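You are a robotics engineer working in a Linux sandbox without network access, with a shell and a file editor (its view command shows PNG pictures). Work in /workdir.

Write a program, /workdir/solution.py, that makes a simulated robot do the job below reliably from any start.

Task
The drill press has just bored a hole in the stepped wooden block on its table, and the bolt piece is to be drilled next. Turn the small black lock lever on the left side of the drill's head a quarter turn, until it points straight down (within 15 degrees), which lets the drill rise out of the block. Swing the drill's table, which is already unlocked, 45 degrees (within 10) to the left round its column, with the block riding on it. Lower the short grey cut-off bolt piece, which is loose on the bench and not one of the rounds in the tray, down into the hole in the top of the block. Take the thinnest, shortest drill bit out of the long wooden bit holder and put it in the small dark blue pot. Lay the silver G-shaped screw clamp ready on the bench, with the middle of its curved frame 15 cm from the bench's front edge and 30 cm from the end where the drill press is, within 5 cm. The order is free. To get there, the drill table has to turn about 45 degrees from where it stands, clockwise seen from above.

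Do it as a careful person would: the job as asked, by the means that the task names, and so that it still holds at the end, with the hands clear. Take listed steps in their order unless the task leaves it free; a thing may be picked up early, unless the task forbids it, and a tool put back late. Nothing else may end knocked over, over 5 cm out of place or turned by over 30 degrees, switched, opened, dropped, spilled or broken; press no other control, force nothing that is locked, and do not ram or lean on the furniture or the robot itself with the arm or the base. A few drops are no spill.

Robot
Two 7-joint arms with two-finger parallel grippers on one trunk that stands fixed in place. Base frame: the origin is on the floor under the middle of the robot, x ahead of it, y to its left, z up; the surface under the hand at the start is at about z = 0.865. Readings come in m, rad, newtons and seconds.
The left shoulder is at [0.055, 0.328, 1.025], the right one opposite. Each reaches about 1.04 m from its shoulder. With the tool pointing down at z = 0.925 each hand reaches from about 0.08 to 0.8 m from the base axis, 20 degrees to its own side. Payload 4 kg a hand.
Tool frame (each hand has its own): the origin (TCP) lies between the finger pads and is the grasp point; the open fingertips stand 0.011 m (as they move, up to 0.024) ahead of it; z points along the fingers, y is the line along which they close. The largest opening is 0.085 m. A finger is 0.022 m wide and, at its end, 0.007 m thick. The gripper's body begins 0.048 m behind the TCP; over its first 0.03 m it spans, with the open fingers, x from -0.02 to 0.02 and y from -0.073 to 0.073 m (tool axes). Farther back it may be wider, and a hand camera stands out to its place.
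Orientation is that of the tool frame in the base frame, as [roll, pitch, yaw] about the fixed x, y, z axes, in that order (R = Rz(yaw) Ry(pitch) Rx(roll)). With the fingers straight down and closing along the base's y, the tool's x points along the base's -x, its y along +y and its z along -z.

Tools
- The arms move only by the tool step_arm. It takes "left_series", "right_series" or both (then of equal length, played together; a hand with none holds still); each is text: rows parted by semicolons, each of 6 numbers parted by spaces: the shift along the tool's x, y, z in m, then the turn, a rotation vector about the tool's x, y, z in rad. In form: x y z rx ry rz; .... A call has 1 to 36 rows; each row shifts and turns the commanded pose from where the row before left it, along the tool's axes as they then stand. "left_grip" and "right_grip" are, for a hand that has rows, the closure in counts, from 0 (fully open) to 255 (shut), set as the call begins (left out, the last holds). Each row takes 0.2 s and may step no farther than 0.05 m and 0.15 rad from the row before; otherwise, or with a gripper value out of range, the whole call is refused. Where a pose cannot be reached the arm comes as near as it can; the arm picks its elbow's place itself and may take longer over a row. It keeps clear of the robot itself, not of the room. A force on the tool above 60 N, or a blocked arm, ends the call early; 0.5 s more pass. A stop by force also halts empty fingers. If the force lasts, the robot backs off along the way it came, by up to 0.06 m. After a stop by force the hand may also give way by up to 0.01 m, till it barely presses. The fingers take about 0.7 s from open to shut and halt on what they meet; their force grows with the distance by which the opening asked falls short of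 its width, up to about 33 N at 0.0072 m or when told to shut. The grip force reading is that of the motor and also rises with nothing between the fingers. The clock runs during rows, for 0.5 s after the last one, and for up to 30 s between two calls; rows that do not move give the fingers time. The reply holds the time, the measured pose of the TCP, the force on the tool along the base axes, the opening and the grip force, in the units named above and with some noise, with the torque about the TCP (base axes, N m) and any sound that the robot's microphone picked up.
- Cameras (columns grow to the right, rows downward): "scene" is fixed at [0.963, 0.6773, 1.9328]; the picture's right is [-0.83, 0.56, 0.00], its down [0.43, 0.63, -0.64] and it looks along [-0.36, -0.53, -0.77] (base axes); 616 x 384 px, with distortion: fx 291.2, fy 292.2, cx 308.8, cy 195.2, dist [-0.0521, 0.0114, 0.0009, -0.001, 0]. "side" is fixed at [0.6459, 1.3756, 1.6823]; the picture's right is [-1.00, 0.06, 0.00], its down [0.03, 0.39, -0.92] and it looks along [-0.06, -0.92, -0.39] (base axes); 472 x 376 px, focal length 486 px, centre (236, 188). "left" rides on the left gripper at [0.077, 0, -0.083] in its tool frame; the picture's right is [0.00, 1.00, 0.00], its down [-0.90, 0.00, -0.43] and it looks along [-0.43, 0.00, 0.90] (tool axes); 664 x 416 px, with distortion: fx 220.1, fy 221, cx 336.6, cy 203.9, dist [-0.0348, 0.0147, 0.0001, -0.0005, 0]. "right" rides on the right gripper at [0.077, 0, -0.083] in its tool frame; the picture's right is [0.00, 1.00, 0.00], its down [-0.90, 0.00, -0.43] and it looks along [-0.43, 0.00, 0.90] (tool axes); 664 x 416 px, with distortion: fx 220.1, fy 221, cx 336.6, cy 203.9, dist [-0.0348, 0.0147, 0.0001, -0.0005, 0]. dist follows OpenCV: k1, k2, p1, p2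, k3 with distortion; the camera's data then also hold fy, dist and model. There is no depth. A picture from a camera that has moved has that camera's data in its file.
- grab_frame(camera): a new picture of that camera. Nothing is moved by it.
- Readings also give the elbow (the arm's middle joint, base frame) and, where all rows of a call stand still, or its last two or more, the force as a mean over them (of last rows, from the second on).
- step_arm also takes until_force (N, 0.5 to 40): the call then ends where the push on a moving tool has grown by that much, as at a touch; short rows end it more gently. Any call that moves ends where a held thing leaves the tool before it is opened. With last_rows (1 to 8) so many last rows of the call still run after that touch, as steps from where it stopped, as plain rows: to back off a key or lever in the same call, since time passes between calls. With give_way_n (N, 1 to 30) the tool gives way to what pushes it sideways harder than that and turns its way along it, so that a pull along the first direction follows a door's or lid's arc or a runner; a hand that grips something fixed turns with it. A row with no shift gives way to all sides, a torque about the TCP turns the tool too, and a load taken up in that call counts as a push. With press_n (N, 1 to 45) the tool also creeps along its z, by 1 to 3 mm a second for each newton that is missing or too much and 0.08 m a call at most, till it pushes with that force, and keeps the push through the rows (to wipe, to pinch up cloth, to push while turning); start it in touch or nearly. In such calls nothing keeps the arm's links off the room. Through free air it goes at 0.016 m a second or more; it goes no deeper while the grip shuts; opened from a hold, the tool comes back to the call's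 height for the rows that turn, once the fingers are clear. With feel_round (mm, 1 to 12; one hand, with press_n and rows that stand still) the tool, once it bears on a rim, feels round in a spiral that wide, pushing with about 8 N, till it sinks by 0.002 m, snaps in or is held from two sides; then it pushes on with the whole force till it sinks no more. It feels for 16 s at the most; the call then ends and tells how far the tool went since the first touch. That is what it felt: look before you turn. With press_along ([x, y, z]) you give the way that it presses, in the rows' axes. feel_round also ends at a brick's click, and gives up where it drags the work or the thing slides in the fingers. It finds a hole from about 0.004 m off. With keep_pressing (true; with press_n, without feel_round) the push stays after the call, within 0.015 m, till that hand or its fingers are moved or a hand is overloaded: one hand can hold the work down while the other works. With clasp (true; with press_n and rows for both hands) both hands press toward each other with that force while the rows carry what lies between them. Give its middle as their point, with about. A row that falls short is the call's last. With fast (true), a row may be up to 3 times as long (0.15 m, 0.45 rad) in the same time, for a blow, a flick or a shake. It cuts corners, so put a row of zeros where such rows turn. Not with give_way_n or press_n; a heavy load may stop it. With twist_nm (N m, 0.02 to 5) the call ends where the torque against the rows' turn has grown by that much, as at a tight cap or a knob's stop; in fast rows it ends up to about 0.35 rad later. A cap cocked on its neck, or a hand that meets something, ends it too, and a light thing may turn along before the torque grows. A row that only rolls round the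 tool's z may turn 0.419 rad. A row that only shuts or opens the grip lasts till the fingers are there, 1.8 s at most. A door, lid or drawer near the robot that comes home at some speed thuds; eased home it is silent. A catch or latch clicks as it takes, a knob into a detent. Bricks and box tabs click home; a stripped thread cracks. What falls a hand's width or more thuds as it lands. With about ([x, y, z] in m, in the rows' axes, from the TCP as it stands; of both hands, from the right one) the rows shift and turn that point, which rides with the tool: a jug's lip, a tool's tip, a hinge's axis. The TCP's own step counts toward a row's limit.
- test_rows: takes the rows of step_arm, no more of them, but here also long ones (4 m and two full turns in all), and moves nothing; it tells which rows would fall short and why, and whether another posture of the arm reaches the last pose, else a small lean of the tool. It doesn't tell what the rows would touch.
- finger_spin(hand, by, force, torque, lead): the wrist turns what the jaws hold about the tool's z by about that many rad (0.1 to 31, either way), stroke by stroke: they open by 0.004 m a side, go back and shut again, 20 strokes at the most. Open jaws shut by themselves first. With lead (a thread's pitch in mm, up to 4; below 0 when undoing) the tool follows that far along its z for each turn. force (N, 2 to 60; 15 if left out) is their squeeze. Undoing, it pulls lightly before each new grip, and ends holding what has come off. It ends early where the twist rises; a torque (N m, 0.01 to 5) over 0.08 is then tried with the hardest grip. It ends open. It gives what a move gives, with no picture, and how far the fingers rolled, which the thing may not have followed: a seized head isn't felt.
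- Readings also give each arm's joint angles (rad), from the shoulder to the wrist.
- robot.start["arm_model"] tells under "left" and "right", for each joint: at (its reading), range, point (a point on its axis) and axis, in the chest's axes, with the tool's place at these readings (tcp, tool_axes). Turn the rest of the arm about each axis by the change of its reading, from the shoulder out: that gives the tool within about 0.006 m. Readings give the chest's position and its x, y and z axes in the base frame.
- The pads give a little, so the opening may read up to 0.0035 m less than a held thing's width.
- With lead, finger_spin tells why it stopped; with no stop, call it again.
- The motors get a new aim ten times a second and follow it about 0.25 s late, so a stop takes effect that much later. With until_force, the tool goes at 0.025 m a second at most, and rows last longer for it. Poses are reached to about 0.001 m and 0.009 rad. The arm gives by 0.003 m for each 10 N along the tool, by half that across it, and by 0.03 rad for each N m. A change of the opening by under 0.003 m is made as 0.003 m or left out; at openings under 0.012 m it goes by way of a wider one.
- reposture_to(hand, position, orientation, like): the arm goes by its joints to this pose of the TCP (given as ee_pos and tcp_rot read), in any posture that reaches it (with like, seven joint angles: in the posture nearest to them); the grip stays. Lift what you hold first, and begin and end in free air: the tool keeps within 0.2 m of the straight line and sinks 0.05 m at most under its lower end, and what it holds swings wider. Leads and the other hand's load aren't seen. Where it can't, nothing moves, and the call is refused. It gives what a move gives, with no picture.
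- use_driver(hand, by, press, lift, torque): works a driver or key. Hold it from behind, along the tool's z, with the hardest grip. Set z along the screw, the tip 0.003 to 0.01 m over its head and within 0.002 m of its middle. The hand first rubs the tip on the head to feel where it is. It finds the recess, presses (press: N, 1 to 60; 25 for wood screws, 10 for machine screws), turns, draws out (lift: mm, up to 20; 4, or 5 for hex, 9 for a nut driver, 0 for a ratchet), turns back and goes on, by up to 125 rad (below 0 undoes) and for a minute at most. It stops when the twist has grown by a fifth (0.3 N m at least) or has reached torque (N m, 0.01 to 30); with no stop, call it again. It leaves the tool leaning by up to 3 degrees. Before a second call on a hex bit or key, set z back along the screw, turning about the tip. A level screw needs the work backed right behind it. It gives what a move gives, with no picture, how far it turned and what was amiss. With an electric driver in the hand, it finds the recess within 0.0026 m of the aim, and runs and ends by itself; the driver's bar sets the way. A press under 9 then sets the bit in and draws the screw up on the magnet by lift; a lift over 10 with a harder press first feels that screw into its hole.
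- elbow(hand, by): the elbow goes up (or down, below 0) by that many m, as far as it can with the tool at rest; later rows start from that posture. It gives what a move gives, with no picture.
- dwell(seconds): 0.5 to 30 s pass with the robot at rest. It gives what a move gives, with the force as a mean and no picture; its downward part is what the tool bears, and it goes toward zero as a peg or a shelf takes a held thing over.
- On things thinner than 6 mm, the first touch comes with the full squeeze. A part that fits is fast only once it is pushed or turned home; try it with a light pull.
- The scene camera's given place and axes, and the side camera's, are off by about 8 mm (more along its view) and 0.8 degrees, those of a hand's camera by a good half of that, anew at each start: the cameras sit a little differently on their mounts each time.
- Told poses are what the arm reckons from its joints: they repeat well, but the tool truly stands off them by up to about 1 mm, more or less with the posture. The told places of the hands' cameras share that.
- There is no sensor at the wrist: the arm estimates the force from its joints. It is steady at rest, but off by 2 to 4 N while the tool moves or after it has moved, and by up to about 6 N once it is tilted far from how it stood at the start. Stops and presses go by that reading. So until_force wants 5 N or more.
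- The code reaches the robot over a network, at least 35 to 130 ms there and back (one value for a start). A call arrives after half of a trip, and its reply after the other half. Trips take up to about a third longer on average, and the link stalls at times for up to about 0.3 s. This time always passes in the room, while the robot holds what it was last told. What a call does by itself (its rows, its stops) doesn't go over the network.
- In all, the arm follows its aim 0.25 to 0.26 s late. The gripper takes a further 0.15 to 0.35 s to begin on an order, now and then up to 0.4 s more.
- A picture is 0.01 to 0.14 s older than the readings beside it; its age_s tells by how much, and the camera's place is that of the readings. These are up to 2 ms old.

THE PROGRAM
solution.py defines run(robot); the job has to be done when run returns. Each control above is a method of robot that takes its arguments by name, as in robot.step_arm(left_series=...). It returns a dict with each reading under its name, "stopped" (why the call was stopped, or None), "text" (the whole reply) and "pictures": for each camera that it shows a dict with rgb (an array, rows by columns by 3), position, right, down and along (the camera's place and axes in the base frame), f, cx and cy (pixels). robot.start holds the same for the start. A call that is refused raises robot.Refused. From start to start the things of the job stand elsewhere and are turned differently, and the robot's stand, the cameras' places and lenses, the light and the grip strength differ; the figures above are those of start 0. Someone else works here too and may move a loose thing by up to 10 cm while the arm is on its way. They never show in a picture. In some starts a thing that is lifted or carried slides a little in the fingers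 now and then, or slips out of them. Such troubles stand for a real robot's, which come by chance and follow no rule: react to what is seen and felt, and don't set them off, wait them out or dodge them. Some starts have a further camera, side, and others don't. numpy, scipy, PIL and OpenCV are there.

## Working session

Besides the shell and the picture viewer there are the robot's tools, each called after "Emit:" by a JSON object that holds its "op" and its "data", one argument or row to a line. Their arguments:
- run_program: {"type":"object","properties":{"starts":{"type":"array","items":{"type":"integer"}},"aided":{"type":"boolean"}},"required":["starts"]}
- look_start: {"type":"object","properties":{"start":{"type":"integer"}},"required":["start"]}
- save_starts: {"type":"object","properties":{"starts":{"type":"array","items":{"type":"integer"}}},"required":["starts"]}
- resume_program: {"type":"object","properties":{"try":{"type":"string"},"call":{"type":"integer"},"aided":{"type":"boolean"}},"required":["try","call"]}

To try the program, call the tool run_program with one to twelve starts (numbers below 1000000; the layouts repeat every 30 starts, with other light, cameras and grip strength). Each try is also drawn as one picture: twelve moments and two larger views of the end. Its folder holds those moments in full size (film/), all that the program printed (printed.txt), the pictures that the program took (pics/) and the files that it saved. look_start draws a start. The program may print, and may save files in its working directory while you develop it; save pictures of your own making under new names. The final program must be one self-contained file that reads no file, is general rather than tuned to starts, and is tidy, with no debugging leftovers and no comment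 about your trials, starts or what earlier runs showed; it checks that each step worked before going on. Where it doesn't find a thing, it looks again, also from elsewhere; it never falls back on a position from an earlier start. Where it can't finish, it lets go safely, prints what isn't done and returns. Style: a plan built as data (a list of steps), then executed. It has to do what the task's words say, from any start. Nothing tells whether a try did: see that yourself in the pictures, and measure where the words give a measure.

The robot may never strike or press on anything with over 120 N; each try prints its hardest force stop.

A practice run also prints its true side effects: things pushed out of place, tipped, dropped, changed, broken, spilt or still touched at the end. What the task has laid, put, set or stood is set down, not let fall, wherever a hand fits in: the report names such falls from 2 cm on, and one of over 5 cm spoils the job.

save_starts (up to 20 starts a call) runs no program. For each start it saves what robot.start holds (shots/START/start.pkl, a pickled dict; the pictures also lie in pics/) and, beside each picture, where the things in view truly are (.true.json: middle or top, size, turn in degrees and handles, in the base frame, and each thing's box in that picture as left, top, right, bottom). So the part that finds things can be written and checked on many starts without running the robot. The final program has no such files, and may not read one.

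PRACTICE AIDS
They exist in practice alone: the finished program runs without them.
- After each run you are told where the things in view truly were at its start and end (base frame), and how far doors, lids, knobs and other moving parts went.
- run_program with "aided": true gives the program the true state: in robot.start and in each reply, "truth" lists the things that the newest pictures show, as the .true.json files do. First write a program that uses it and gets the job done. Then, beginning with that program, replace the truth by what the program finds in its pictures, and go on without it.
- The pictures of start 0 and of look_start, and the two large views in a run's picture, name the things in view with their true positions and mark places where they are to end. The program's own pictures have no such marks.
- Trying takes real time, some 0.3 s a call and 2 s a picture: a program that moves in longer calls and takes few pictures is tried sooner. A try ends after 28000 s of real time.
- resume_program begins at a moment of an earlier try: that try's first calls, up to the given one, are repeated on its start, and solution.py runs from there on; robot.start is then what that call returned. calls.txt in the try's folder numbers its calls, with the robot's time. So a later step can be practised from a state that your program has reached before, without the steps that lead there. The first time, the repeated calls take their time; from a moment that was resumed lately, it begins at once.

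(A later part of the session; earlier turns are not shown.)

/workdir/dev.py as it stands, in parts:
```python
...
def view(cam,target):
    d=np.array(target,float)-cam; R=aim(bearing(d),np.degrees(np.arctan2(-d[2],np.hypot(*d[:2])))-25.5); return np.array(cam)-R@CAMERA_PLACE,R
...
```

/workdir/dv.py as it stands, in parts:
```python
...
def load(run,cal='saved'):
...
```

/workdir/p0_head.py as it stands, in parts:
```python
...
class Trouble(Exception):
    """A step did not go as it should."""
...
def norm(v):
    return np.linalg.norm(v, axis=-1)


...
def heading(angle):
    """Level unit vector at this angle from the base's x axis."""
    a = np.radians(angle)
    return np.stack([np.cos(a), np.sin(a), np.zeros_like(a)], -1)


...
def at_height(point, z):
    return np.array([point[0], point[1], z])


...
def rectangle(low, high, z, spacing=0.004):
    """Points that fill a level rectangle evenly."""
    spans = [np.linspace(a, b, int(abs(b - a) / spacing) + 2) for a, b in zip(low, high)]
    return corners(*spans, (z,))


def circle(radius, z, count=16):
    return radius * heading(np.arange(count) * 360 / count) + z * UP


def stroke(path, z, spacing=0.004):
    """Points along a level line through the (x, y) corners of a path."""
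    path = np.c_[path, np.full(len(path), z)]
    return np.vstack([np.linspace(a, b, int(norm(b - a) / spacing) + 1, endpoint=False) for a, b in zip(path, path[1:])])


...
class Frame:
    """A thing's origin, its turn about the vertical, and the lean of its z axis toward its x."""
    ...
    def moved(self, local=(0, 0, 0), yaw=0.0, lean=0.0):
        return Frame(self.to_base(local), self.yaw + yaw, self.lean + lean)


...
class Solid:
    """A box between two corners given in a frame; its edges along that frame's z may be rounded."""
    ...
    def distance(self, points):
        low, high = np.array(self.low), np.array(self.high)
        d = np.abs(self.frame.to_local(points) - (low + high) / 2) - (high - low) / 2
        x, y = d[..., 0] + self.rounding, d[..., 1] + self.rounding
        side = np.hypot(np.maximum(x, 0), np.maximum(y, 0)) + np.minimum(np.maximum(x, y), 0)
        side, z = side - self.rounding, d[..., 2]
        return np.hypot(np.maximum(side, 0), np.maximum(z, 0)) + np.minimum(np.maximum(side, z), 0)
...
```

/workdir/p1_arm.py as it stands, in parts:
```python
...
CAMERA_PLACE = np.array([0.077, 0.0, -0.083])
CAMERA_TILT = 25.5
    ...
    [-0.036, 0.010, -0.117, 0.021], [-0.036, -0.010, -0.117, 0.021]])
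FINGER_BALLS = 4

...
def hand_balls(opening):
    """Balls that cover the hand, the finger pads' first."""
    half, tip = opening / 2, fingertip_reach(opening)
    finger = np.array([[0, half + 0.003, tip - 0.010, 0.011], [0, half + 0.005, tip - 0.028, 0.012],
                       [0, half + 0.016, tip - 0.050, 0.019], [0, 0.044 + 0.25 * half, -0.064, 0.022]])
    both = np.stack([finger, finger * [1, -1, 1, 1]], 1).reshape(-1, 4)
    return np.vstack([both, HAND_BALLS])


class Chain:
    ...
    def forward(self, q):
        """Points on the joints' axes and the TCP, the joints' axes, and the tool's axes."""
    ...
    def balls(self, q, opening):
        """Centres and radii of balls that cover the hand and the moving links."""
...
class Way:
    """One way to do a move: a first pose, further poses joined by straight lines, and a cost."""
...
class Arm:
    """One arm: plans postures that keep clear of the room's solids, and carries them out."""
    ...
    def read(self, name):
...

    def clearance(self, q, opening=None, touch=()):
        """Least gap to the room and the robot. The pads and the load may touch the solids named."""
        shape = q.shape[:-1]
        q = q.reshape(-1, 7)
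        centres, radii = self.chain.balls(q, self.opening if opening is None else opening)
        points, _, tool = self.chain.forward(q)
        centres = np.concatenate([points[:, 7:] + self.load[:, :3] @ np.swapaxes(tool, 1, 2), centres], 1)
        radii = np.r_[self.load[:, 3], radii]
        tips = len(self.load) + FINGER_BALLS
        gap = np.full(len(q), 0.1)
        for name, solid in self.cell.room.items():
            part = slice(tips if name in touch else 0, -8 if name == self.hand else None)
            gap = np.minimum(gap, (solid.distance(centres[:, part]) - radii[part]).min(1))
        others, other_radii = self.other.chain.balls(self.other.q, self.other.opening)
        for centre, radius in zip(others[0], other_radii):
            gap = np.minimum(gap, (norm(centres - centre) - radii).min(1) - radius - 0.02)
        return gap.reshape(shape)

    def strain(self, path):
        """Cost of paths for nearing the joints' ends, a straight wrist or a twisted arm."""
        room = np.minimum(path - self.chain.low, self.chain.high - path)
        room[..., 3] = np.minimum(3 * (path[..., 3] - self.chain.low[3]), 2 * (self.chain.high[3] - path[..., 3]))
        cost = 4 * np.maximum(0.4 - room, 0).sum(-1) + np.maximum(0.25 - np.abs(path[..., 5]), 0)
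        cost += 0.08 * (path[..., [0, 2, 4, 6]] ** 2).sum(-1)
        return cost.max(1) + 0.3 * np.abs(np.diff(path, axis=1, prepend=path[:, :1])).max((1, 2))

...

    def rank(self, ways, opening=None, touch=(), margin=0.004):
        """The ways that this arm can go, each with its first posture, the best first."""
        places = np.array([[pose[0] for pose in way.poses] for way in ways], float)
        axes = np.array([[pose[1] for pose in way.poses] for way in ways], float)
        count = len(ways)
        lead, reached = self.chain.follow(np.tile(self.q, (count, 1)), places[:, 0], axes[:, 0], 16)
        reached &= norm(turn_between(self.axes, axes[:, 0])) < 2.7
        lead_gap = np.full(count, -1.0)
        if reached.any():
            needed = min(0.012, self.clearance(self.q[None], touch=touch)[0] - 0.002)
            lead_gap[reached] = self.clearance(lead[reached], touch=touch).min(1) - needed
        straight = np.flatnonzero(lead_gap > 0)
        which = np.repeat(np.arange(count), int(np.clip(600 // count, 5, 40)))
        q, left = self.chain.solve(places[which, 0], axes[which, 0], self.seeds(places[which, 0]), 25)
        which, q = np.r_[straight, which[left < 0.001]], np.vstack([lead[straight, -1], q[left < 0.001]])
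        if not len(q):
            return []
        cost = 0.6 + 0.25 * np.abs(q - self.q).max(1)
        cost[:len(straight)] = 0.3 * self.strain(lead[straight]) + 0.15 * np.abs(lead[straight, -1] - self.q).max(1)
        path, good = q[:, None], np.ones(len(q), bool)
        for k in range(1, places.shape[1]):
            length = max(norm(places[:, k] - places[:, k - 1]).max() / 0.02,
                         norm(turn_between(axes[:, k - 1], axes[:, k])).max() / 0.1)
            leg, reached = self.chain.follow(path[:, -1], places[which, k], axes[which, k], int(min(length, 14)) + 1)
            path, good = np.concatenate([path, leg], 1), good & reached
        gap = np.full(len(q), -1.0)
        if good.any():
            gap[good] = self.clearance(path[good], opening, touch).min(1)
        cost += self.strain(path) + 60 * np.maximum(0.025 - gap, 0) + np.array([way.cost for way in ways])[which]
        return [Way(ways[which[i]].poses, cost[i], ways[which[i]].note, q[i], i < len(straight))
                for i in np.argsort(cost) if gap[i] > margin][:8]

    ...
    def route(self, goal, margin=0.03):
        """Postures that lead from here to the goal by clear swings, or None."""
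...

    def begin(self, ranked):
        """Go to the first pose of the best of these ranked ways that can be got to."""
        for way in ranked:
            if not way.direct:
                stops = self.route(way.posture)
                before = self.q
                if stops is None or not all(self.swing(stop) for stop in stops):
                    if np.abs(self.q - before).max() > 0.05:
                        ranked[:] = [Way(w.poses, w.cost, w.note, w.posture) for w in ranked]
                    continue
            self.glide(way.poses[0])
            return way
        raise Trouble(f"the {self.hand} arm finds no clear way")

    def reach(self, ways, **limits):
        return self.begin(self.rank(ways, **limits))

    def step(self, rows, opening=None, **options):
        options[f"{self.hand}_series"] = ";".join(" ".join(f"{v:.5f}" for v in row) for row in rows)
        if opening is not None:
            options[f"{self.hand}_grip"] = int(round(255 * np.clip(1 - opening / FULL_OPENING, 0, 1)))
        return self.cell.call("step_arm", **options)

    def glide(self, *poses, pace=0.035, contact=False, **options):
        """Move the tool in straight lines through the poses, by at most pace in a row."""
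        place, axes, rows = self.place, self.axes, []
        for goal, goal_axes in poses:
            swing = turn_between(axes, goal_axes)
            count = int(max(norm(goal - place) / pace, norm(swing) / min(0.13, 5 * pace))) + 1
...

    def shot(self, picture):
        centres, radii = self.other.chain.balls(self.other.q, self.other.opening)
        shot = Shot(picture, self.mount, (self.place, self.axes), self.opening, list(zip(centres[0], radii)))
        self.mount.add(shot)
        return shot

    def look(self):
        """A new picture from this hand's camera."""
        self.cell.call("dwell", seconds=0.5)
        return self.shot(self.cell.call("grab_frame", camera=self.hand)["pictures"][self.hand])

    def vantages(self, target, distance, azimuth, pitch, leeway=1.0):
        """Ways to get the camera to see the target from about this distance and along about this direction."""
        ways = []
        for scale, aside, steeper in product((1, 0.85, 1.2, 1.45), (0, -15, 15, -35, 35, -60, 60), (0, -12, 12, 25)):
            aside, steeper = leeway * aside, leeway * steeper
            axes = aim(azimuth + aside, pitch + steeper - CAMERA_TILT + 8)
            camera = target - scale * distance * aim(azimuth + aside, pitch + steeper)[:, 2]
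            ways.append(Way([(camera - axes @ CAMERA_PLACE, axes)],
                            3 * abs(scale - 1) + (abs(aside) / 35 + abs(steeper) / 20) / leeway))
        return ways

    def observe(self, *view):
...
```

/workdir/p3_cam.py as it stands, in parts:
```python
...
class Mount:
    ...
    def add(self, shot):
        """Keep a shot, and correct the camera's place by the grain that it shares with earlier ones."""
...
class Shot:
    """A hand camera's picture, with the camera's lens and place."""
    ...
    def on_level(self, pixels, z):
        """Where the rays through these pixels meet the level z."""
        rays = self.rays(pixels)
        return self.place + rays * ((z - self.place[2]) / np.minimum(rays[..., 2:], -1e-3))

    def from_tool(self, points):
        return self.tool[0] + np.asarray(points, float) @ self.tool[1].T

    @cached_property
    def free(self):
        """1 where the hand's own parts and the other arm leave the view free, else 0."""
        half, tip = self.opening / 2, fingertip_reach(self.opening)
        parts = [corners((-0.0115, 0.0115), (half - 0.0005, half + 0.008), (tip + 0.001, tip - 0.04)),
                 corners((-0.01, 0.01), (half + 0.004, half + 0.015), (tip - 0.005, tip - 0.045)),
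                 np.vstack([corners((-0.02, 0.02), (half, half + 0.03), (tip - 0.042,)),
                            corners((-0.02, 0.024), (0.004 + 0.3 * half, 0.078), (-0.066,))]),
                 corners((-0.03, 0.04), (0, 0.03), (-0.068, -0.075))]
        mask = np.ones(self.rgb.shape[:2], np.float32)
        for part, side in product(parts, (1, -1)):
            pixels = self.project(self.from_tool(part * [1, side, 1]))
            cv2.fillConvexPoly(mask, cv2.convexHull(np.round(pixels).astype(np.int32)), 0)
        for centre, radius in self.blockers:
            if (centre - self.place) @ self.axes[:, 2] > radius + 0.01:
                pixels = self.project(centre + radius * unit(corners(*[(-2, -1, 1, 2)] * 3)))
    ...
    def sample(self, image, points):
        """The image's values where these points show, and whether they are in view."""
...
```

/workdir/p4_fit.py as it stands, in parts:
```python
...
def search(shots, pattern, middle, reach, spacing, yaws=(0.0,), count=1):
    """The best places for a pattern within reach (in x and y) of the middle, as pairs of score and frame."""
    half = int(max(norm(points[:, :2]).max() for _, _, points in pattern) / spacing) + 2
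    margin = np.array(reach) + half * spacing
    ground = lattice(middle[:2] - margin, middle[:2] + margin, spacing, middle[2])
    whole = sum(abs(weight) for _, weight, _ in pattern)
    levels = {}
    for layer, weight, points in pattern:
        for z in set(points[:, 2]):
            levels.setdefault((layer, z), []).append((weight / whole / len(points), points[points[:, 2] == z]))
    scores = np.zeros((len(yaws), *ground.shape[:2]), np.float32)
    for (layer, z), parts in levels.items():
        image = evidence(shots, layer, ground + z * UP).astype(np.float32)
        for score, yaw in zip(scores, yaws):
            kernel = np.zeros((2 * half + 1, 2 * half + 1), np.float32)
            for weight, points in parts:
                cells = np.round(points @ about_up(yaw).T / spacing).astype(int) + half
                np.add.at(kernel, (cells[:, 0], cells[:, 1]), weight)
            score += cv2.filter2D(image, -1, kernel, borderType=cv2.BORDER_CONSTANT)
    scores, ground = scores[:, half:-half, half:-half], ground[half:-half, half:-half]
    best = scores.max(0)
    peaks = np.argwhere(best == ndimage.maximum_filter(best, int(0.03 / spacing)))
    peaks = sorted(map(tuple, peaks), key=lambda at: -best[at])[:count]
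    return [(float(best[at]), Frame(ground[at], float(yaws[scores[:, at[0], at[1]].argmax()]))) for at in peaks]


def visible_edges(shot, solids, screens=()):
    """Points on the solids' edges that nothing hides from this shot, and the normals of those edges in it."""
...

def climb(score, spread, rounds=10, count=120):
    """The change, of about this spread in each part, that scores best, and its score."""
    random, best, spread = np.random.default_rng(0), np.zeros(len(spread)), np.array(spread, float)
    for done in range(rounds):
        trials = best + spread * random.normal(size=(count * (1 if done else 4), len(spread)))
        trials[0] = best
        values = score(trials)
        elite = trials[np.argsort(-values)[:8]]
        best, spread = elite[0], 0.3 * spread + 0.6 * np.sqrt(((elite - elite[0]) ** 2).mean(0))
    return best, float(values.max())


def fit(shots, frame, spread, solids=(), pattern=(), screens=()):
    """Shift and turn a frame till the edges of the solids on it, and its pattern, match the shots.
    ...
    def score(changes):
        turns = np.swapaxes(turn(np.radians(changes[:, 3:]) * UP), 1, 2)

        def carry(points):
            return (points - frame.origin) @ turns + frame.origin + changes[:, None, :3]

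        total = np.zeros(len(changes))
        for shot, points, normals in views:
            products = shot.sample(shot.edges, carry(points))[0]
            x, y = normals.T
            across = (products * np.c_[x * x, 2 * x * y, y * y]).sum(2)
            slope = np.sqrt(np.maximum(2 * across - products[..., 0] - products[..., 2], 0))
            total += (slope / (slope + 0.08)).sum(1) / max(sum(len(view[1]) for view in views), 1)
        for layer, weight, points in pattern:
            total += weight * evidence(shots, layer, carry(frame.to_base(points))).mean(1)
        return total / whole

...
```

```bash
cd /workdir && python - <<'E'
s=open('p1_arm.py').read()
s=s.replace('FINGER_BALLS = 4','FINGER_BALLS = 6').replace('''"""Balls that cover the hand, the finger pads' first."""''','''"""Balls that cover the hand, those of the fingers first."""''')
a=s.index('    def clearance('); b=s.index('    def strain(')
s=s[:a]+'''    def clearance(self, q, opening=None, touch=(), alone=False):
        """Least gap to the room and the other arm. The fingers and the load may touch the things named."""
        shape = q.shape[:-1]
        q = q.reshape(-1, 7)
        centres, radii = self.chain.balls(q, self.opening if opening is None else opening)
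        points, _, tool = self.chain.forward(q)
        centres = np.concatenate([points[:, 7:] + self.load[:, :3] @ np.swapaxes(tool, 1, 2), centres], 1)
        radii = np.r_[self.load[:, 3], radii]
        tips = len(self.load) + FINGER_BALLS
        gap = np.full(len(q), 0.1)
        for name, solids in self.cell.room.items():
            part = slice(tips if name in touch else 0, -8 if name == self.hand else None)
            for solid in solids:
                gap = np.minimum(gap, (solid.distance(centres[:, part]) - radii[part]).min(1))
        for centre, radius in () if alone else self.other.body():
            gap = np.minimum(gap, (norm(centres - centre) - radii).min(1) - radius - 0.02)
        return gap.reshape(shape)

    def body(self):
        centres, radii = self.chain.balls(self.q, self.opening)
        return list(zip(centres[0], radii))

'''+s[b:]
s=s.replace('def rank(self, ways, opening=None, touch=(), margin=0.004):','def rank(self, ways, opening=None, touch=(), margin=0.004, alone=False):')
s=s.replace('self.clearance(self.q[None], touch=touch)[0]','self.clearance(self.q[None], None, touch, alone)[0]').replace('self.clearance(lead[reached], touch=touch)','self.clearance(lead[reached], None, touch, alone)').replace('self.clearance(path[good], opening, touch)','self.clearance(path[good], opening, touch, alone)')
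s=s.replace('cost = 0.6 + 0.25 * np.abs(q - self.q).max(1)','cost = (1.6 if len(self.load) else 0.6) + 0.25 * np.abs(q - self.q).max(1)')
a=s.index('    def begin('); b=s.index('    def step(')
s=s[:a]+'''    def reach(self, ways, **limits):
        """Go to the first pose of the best of these ways that can be got to, and give that way."""
        for _ in range(3):
            before = self.q
            for way in self.rank(ways, **limits):
                stops = [] if way.direct else self.route(way.posture)
                if stops is not None and all(self.swing(stop) for stop in stops):
                    self.glide(way.poses[0])
                    return way
                if np.abs(self.q - before).max() > 0.05:
                    break
        raise Trouble(f"the {self.hand} arm finds no clear way")

'''+s[b:]
a=s.index('    def shot('); b=s.index('    def vantages(')
s=s[:a]+'''    def look(self):
        """A new picture from this hand's camera."""
        self.cell.call("dwell", seconds=0.5)
        picture = self.cell.call("grab_frame", camera=self.hand)["pictures"][self.hand]
        shot = Shot(picture, self.mount, (self.place, self.axes), self.opening, self.other.body())
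        self.mount.add(shot)
        return shot

'''+s[b:]
a=s.index('    def vantages(')
s=s[:a]+'''    def observe(self, ways):
        self.reach(ways, margin=0.015)
        return self.look()


def vantages(target, distance, azimuth, pitch, leeway=1.0):
    """Ways to get a hand's camera to see the target from about this distance, along about this direction."""
    ways = []
    for scale, aside, steeper in product((1, 0.85, 1.2, 1.45), (0, -15, 15, -35, 35, -60, 60), (0, -12, 12, 25)):
        sight = azimuth + leeway * aside, pitch + leeway * steeper
        axes = aim(sight[0], sight[1] - CAMERA_TILT + 6)
        camera = target - scale * distance * aim(*sight)[:, 2]
        ways.append(Way([(camera - axes @ CAMERA_PLACE, axes)], 4 * abs(scale - 1) + abs(aside) / 30 + abs(steeper) / 14))
    return ways
'''
open('p1_arm.py','w').write(s)
E
cat > p2_cell.py <<'E'


class Cell:
    """The robot, its newest readings, and the solids that its arms keep clear of."""

    def __init__(self, robot):
        self.robot = robot
        self.reading = robot.start
        self.arms = {hand: Arm(self, hand) for hand in HANDS}
        self.parked = set()
        self.room = {hand: [rod(Frame(at_height(arm.chain.points[0], 0)), 0.06, 0, arm.shoulder[2] + 0.06)]
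                     for hand, arm in self.arms.items()}
        trunk = Frame(np.zeros(3))
        self.room["mast"] = [rod(trunk.moved((-0.02, 0, 0)), 0.045, 0, 1.8),
                             Solid(trunk, (-0.13, -0.13, 1.56), (0.16, 0.13, 1.85))]

    def call(self, control, **arguments):
        reply = getattr(self.robot, control)(**arguments)
        if "t" in reply:
            self.reading = reply
        return reply

    def park(self, arm):
        """Get an arm out to its own side, clear of the bench and of the other arm's work."""
        if arm not in self.parked:
            arm.reach([Way([(arm.shoulder + out * heading(arm.side * swing) + 0.15 * UP, aim(arm.side * azimuth, pitch))])
                       for out, swing, azimuth, pitch in product((0.45, 0.55), (45, 55), (20, 50), (50, 70))], margin=0.03)
            self.parked.add(arm)

    def use(self, arm):
        """Make room for an arm to work."""
        self.park(arm.other)
        self.parked.discard(arm)
        return arm

    def choose(self, *tasks):
        """Make room for the arm that suits all of these tasks best; each is a list of ways and its limits."""
        costs = {}
        for arm in self.arms.values():
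            best = [arm.rank(ways, alone=True, **limits)[:1] for ways, limits in tasks]
            if all(best):
                costs[arm] = sum(ways[0].cost for ways in best) + 0.4 * (arm in self.parked)
        if not costs:
            raise Trouble("neither arm finds a clear way")
        return self.use(min(costs, key=costs.get))
E
cat >> p4_fit.py <<'E'


def sharpness(shots, solids, screens=()):
    """How well the edges of solids show in the shots, from 0 to 1."""
    strengths = [edge_strength(shot, *visible_edges(shot, solids, screens)) for shot in shots]
    return float(np.concatenate(strengths).sum() / max(sum(map(len, strengths)), 10))


@dataclass
class Kind:
    """How to know a thing: its pattern, its solids in a frame, and the least scores that these must reach."""
    pattern: list
    solids: object
    least_pattern: float
    least_edges: float
    spacing: float
    yaws: tuple = (0.0,)

    def candidates(self, shots, middle, reach, count=4, yaw=0.0):
        """The likeliest frames within reach of the middle, each with how far it passes the least scores."""
        found = []
        yaws = yaw + np.array(self.yaws)
        spread = (self.spacing, self.spacing, 0, 2.0 * (len(yaws) > 1))
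        for _, frame in search(shots, self.pattern, middle, np.broadcast_to(reach, 2), self.spacing, yaws, count):
            score, frame = fit(shots, frame, spread, pattern=self.pattern)
            surplus = [score - self.least_pattern]
            if self.solids:
                edges, frame = fit(shots, frame, spread, self.solids(frame))
                surplus.append(edges - self.least_edges)
            found.append((min(surplus) + 0.1 * sum(surplus), frame))
        return sorted(found, key=lambda pair: -pair[0])
E
python - <<'E'
s=open('/workdir/p4_fit.py').read()
s=s.replace('''def climb(''','''def edge_strength(shot, points, normals):
    """How clearly an edge with these normals runs through each of the points, from 0 to 1."""
    products = shot.sample(shot.edges, points)[0]
    x, y = normals.T
    slope = np.sqrt(np.maximum((products * np.c_[x * x - y * y, 4 * x * y, y * y - x * x]).sum(-1), 0))
    return slope / (slope + 0.08)


def climb(''')
a=s.index('        for shot, points, normals in views:'); b=s.index('        for layer, weight, points in pattern:\n            total +=')
s=s[:a]+'''        for shot, points, normals in views:
            total += edge_strength(shot, carry(points), normals).sum(1) / max(sum(len(view[1]) for view in views), 10)
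'''+s[b:]
open('/workdir/p4_fit.py','w').write(s)
s=open('/workdir/p3_cam.py').read()
s=s.replace('''    @cached_property
    def edges(self):''','''    @cached_property
    def dark(self):
        """How much darker a small spot is than all that surrounds it, from 0 to 1."""
        disc = cv2.getStructuringElement(cv2.MORPH_ELLIPSE, (27, 27))
        return np.clip(cv2.morphologyEx(cv2.GaussianBlur(self.light, (0, 0), 1), cv2.MORPH_BLACKHAT, disc) / 0.9, 0, 1)

    @cached_property
    def edges(self):''')
open('/workdir/p3_cam.py','w').write(s)
E
cat > p5_things.py <<'E'


# ---------------------------------------------------------------- the things on the bench

# The bench's frame stands at its front corner by the drill, with x toward the wall and y along its front edge.
BENCH_SIZE = (0.9, 1.44)
BENCH = Kind([("bright_wood", 2, rectangle((0.003, 0.003), (0.015, 0.6), 0, 0.006)),
              ("bright_wood", -2, rectangle((-0.015, 0.003), (-0.003, 0.6), 0, 0.006)),
              ("bright_wood", 2, rectangle((0.003, 0.003), (0.3, 0.015), 0, 0.006)),
              ("bright_wood", -2, rectangle((0.003, -0.015), (0.3, -0.003), 0, 0.006))],
             None, 0.6, 0, 0.005, range(-20, 21, 2))


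def bench_room(frame):
    depth, length = BENCH_SIZE
    return {"bench": [Solid(frame, (0, 0, -1), (depth, length, 0))],
            "clutter": [Solid(frame, (0, 0, -1), (depth, length, 0.035))],
            "wall": [Solid(frame, (depth, -2, -1), (2, 3, 2)), Solid(frame, (depth - 0.14, 0.85, 0), (2, 3, 0.6))]}


def drill_foot(frame):
    """The base plate and the column, in a frame at the column's foot that is turned like the bench's."""
    return [Solid(frame, (-0.235, -0.087, 0), (0.056, 0.087, 0.031), 0.02), rod(frame, 0.023, 0, 0.4)]


def drill_table(frame):
    """The table, in a frame at the column's foot that turns with it."""
    return [Solid(frame, (-0.216, -0.082, 0.111), (-0.047, 0.082, 0.122))]


def drill_head(frame):
    """The head, its belt cover, spring cap and lever hub, and the column, in a frame at the lock lever's pivot."""
    return [Solid(frame, (-0.046, -0.105, -0.007), (0.184, -0.021, 0.085), 0.008),
            Solid(frame, (-0.045, -0.126, 0.091), (0.334, 0.0, 0.146), 0.038),
            rod(frame.moved((0.049, 0, 0.028), 90, 90), 0.023, -0.019, -0.005),
            rod(frame.moved(yaw=90, lean=90), 0.0075, -0.018, 0.009),
            rod(frame.moved(COLUMN_FROM_LEVER), 0.023, 0.2, 0.385)]


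def drill_fittings(frame):
    """The buttons, cover knob, feed handles, motor, chuck and drill, in the head's frame."""
    return [Solid(frame, (-0.062, -0.105, -0.007), (0, -0.028, 0.09)), Solid(frame, (0.095, 0, 0.11), (0.125, 0.03, 0.145)),
            Solid(frame, (-0.085, -0.195, -0.13), (0.18, -0.105, 0.19)), rod(frame.moved((0.272, -0.063, 0)), 0.06, -0.08, 0.09),
            rod(frame.moved(QUILL_FROM_LEVER), 0.022, -0.15, 0), rod(frame.moved(QUILL_FROM_LEVER), 0.005, -0.22, 0)]


def lock_lever(frame, angle):
    """The lever, in the head's frame, when it is turned down from level by this angle."""
    along = frame.moved(yaw=180, lean=90 + angle)
    return [rod(along, 0.007, 0.028, 0.06), rod(along, 0.0035, 0.006, 0.028)]


def block(frame):
    """The stepped block, in a frame at the mouth of its hole."""
    return [Solid(frame, (-0.025, -0.079, -0.046), (0.025, 0.092, -0.024)),
            Solid(frame, (-0.025, -0.029, -0.024), (0.025, 0.032, 0))]


COLUMN_FROM_LEVER = np.array([0.142, -0.063, -0.405])
QUILL_FROM_LEVER = np.array([0.012, -0.063, 0])
BLOCK_TOP = 0.168
HOLE = [("dark", 1, np.vstack([circle(0.0015, 0, 6), circle(0.0037, 0)])), ("dark", -1, circle(0.0066, 0, 24))]
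DRILL = Kind([("steel", 1.5, rectangle((-0.225, -0.06), (0.045, 0.07), 0.015, 0.01)),
              ("steel", 2.5, stroke([(-0.227, -0.06), (-0.227, 0.074), (0.04, 0.078)], 0.015)),
              ("steel", -3, stroke([(-0.252, -0.07), (-0.252, 0.102), (0.04, 0.102)], 0.015)),
              ("steel", -1, stroke([(-0.265, -0.07), (-0.265, 0.115), (0.04, 0.115)], 0.015))],
             lambda frame: drill_foot(frame) + drill_table(frame), 0.6, 0.25, 0.006, range(-30, 31, 3))

# The holder's frame stands under its thinnest bit. Its row of bits runs along -y: slot, width and length.
BITS = ((0, 0.003, 0.061), (1, 0.004, 0.075), (2, 0.005, 0.086), (3, 0.006, 0.093), (4, 0.007, 0.109),
        (5, 0.008, 0.117), (7, 0.010, 0.133), (8, 0.011, 0.142))
BIT_FOOT, BIT_SPACING = 0.008, 0.034


def holder(frame):
    return [Solid(frame, (-0.027, -0.297, 0), (0.027, 0.025, 0.031))] + [
        rod(frame.moved((0, -BIT_SPACING * slot, BIT_FOOT)), width / 2, 0.023, length) for slot, width, length in BITS[1:]]


HOLDER = Kind([("red", 3, rectangle((-0.025, -0.29), (0.025, 0.02), 0.015, 0.005)),
               ("red", -2, stroke([(0.045, 0.04), (0.045, -0.312), (-0.045, -0.312), (-0.045, 0.04), (0.045, 0.04)], 0.015)),
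               ("red", -0.5, rectangle((-0.02, 0.033), (0.02, 0.05), 0.015)),
               ("red", -0.5, rectangle((-0.02, -0.322), (0.02, -0.305), 0.015))],
              lambda frame: holder(frame)[:1], 0.4, 0.2, 0.006, range(-90, 90, 5))

POT_RADIUS, POT_HEIGHT, POT_FLOOR = 0.026, 0.05, 0.007
POT = Kind([("steel", 3, np.vstack([circle(0.008, 0.05, 6), circle(0.019, 0.05)])), ("blue", -1.5, circle(0.015, 0.05)),
            ("steel", -3, circle(0.04, 0.035, 24)), ("blue", -1.5, circle(0.045, 0.025)), ("blue", 2, circle(0.024, 0.005))],
           lambda frame: [rod(frame, POT_RADIUS, 0, POT_HEIGHT)], 0.3, 0.4, 0.004)

BOLT_RADIUS, BOLT_LENGTH = 0.00475, 0.027
BOLT = Kind([("steel", 3, circle(0.002, BOLT_LENGTH, 6)), ("steel", -2, circle(0.010, BOLT_LENGTH)),
             ("steel", -1, circle(0.018, BOLT_LENGTH)), ("steel", -1, circle(0.012, 0))],
            lambda frame: [rod(frame, BOLT_RADIUS, 0, BOLT_LENGTH)], 0.75, 0.35, 0.002)

# The clamp's frame stands in the middle of its G, with x toward the spine and the screw's handle toward -y.
CLAMP_BOW = [(-0.04, -0.067), (-0.02, -0.069), (0.015, -0.072), (0.034, -0.06), (0.039, -0.03),
             (0.039, 0.03), (0.034, 0.06), (0.015, 0.072), (-0.02, 0.069), (-0.04, 0.065)]
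CLAMP_SCREW = [(-0.037, -0.01), (-0.037, -0.15)]
CLAMP = Kind([("steel", 1.5, stroke(CLAMP_BOW, 0.016)), ("steel", 1, stroke(CLAMP_SCREW, 0.016)),
              ("steel", 1, stroke([(0.029, -0.055), (0.029, 0.055), (0.046, 0.04), (0.046, -0.04)], 0.016)),
              ("steel", -1.5, stroke([(-0.02, -0.051), (0.018, -0.051), (0.018, 0.051), (-0.04, 0.051)], 0.016)),
              ("steel", -1.5, stroke([(-0.02, -0.088), (0.025, -0.088), (0.058, -0.05), (0.058, 0.05), (0.025, 0.088),
                                      (-0.04, 0.086)], 0.016)),
              ("steel", -0.5, stroke([(-0.05, -0.09), (-0.05, -0.135), (-0.024, -0.135), (-0.024, -0.09)], 0.016))],
             None, 0.6, 0, 0.004, range(-180, 180, 5))


def clamp(frame):
    return [Solid(frame, (-0.048, -0.08, 0), (0.05, 0.08, 0.025), 0.015), Solid(frame, (-0.045, -0.16, 0), (-0.03, 0, 0.02)),
            Solid(frame, (-0.078, -0.156, 0), (0.003, -0.144, 0.02))]
E
echo
```

```text
(no output)
```

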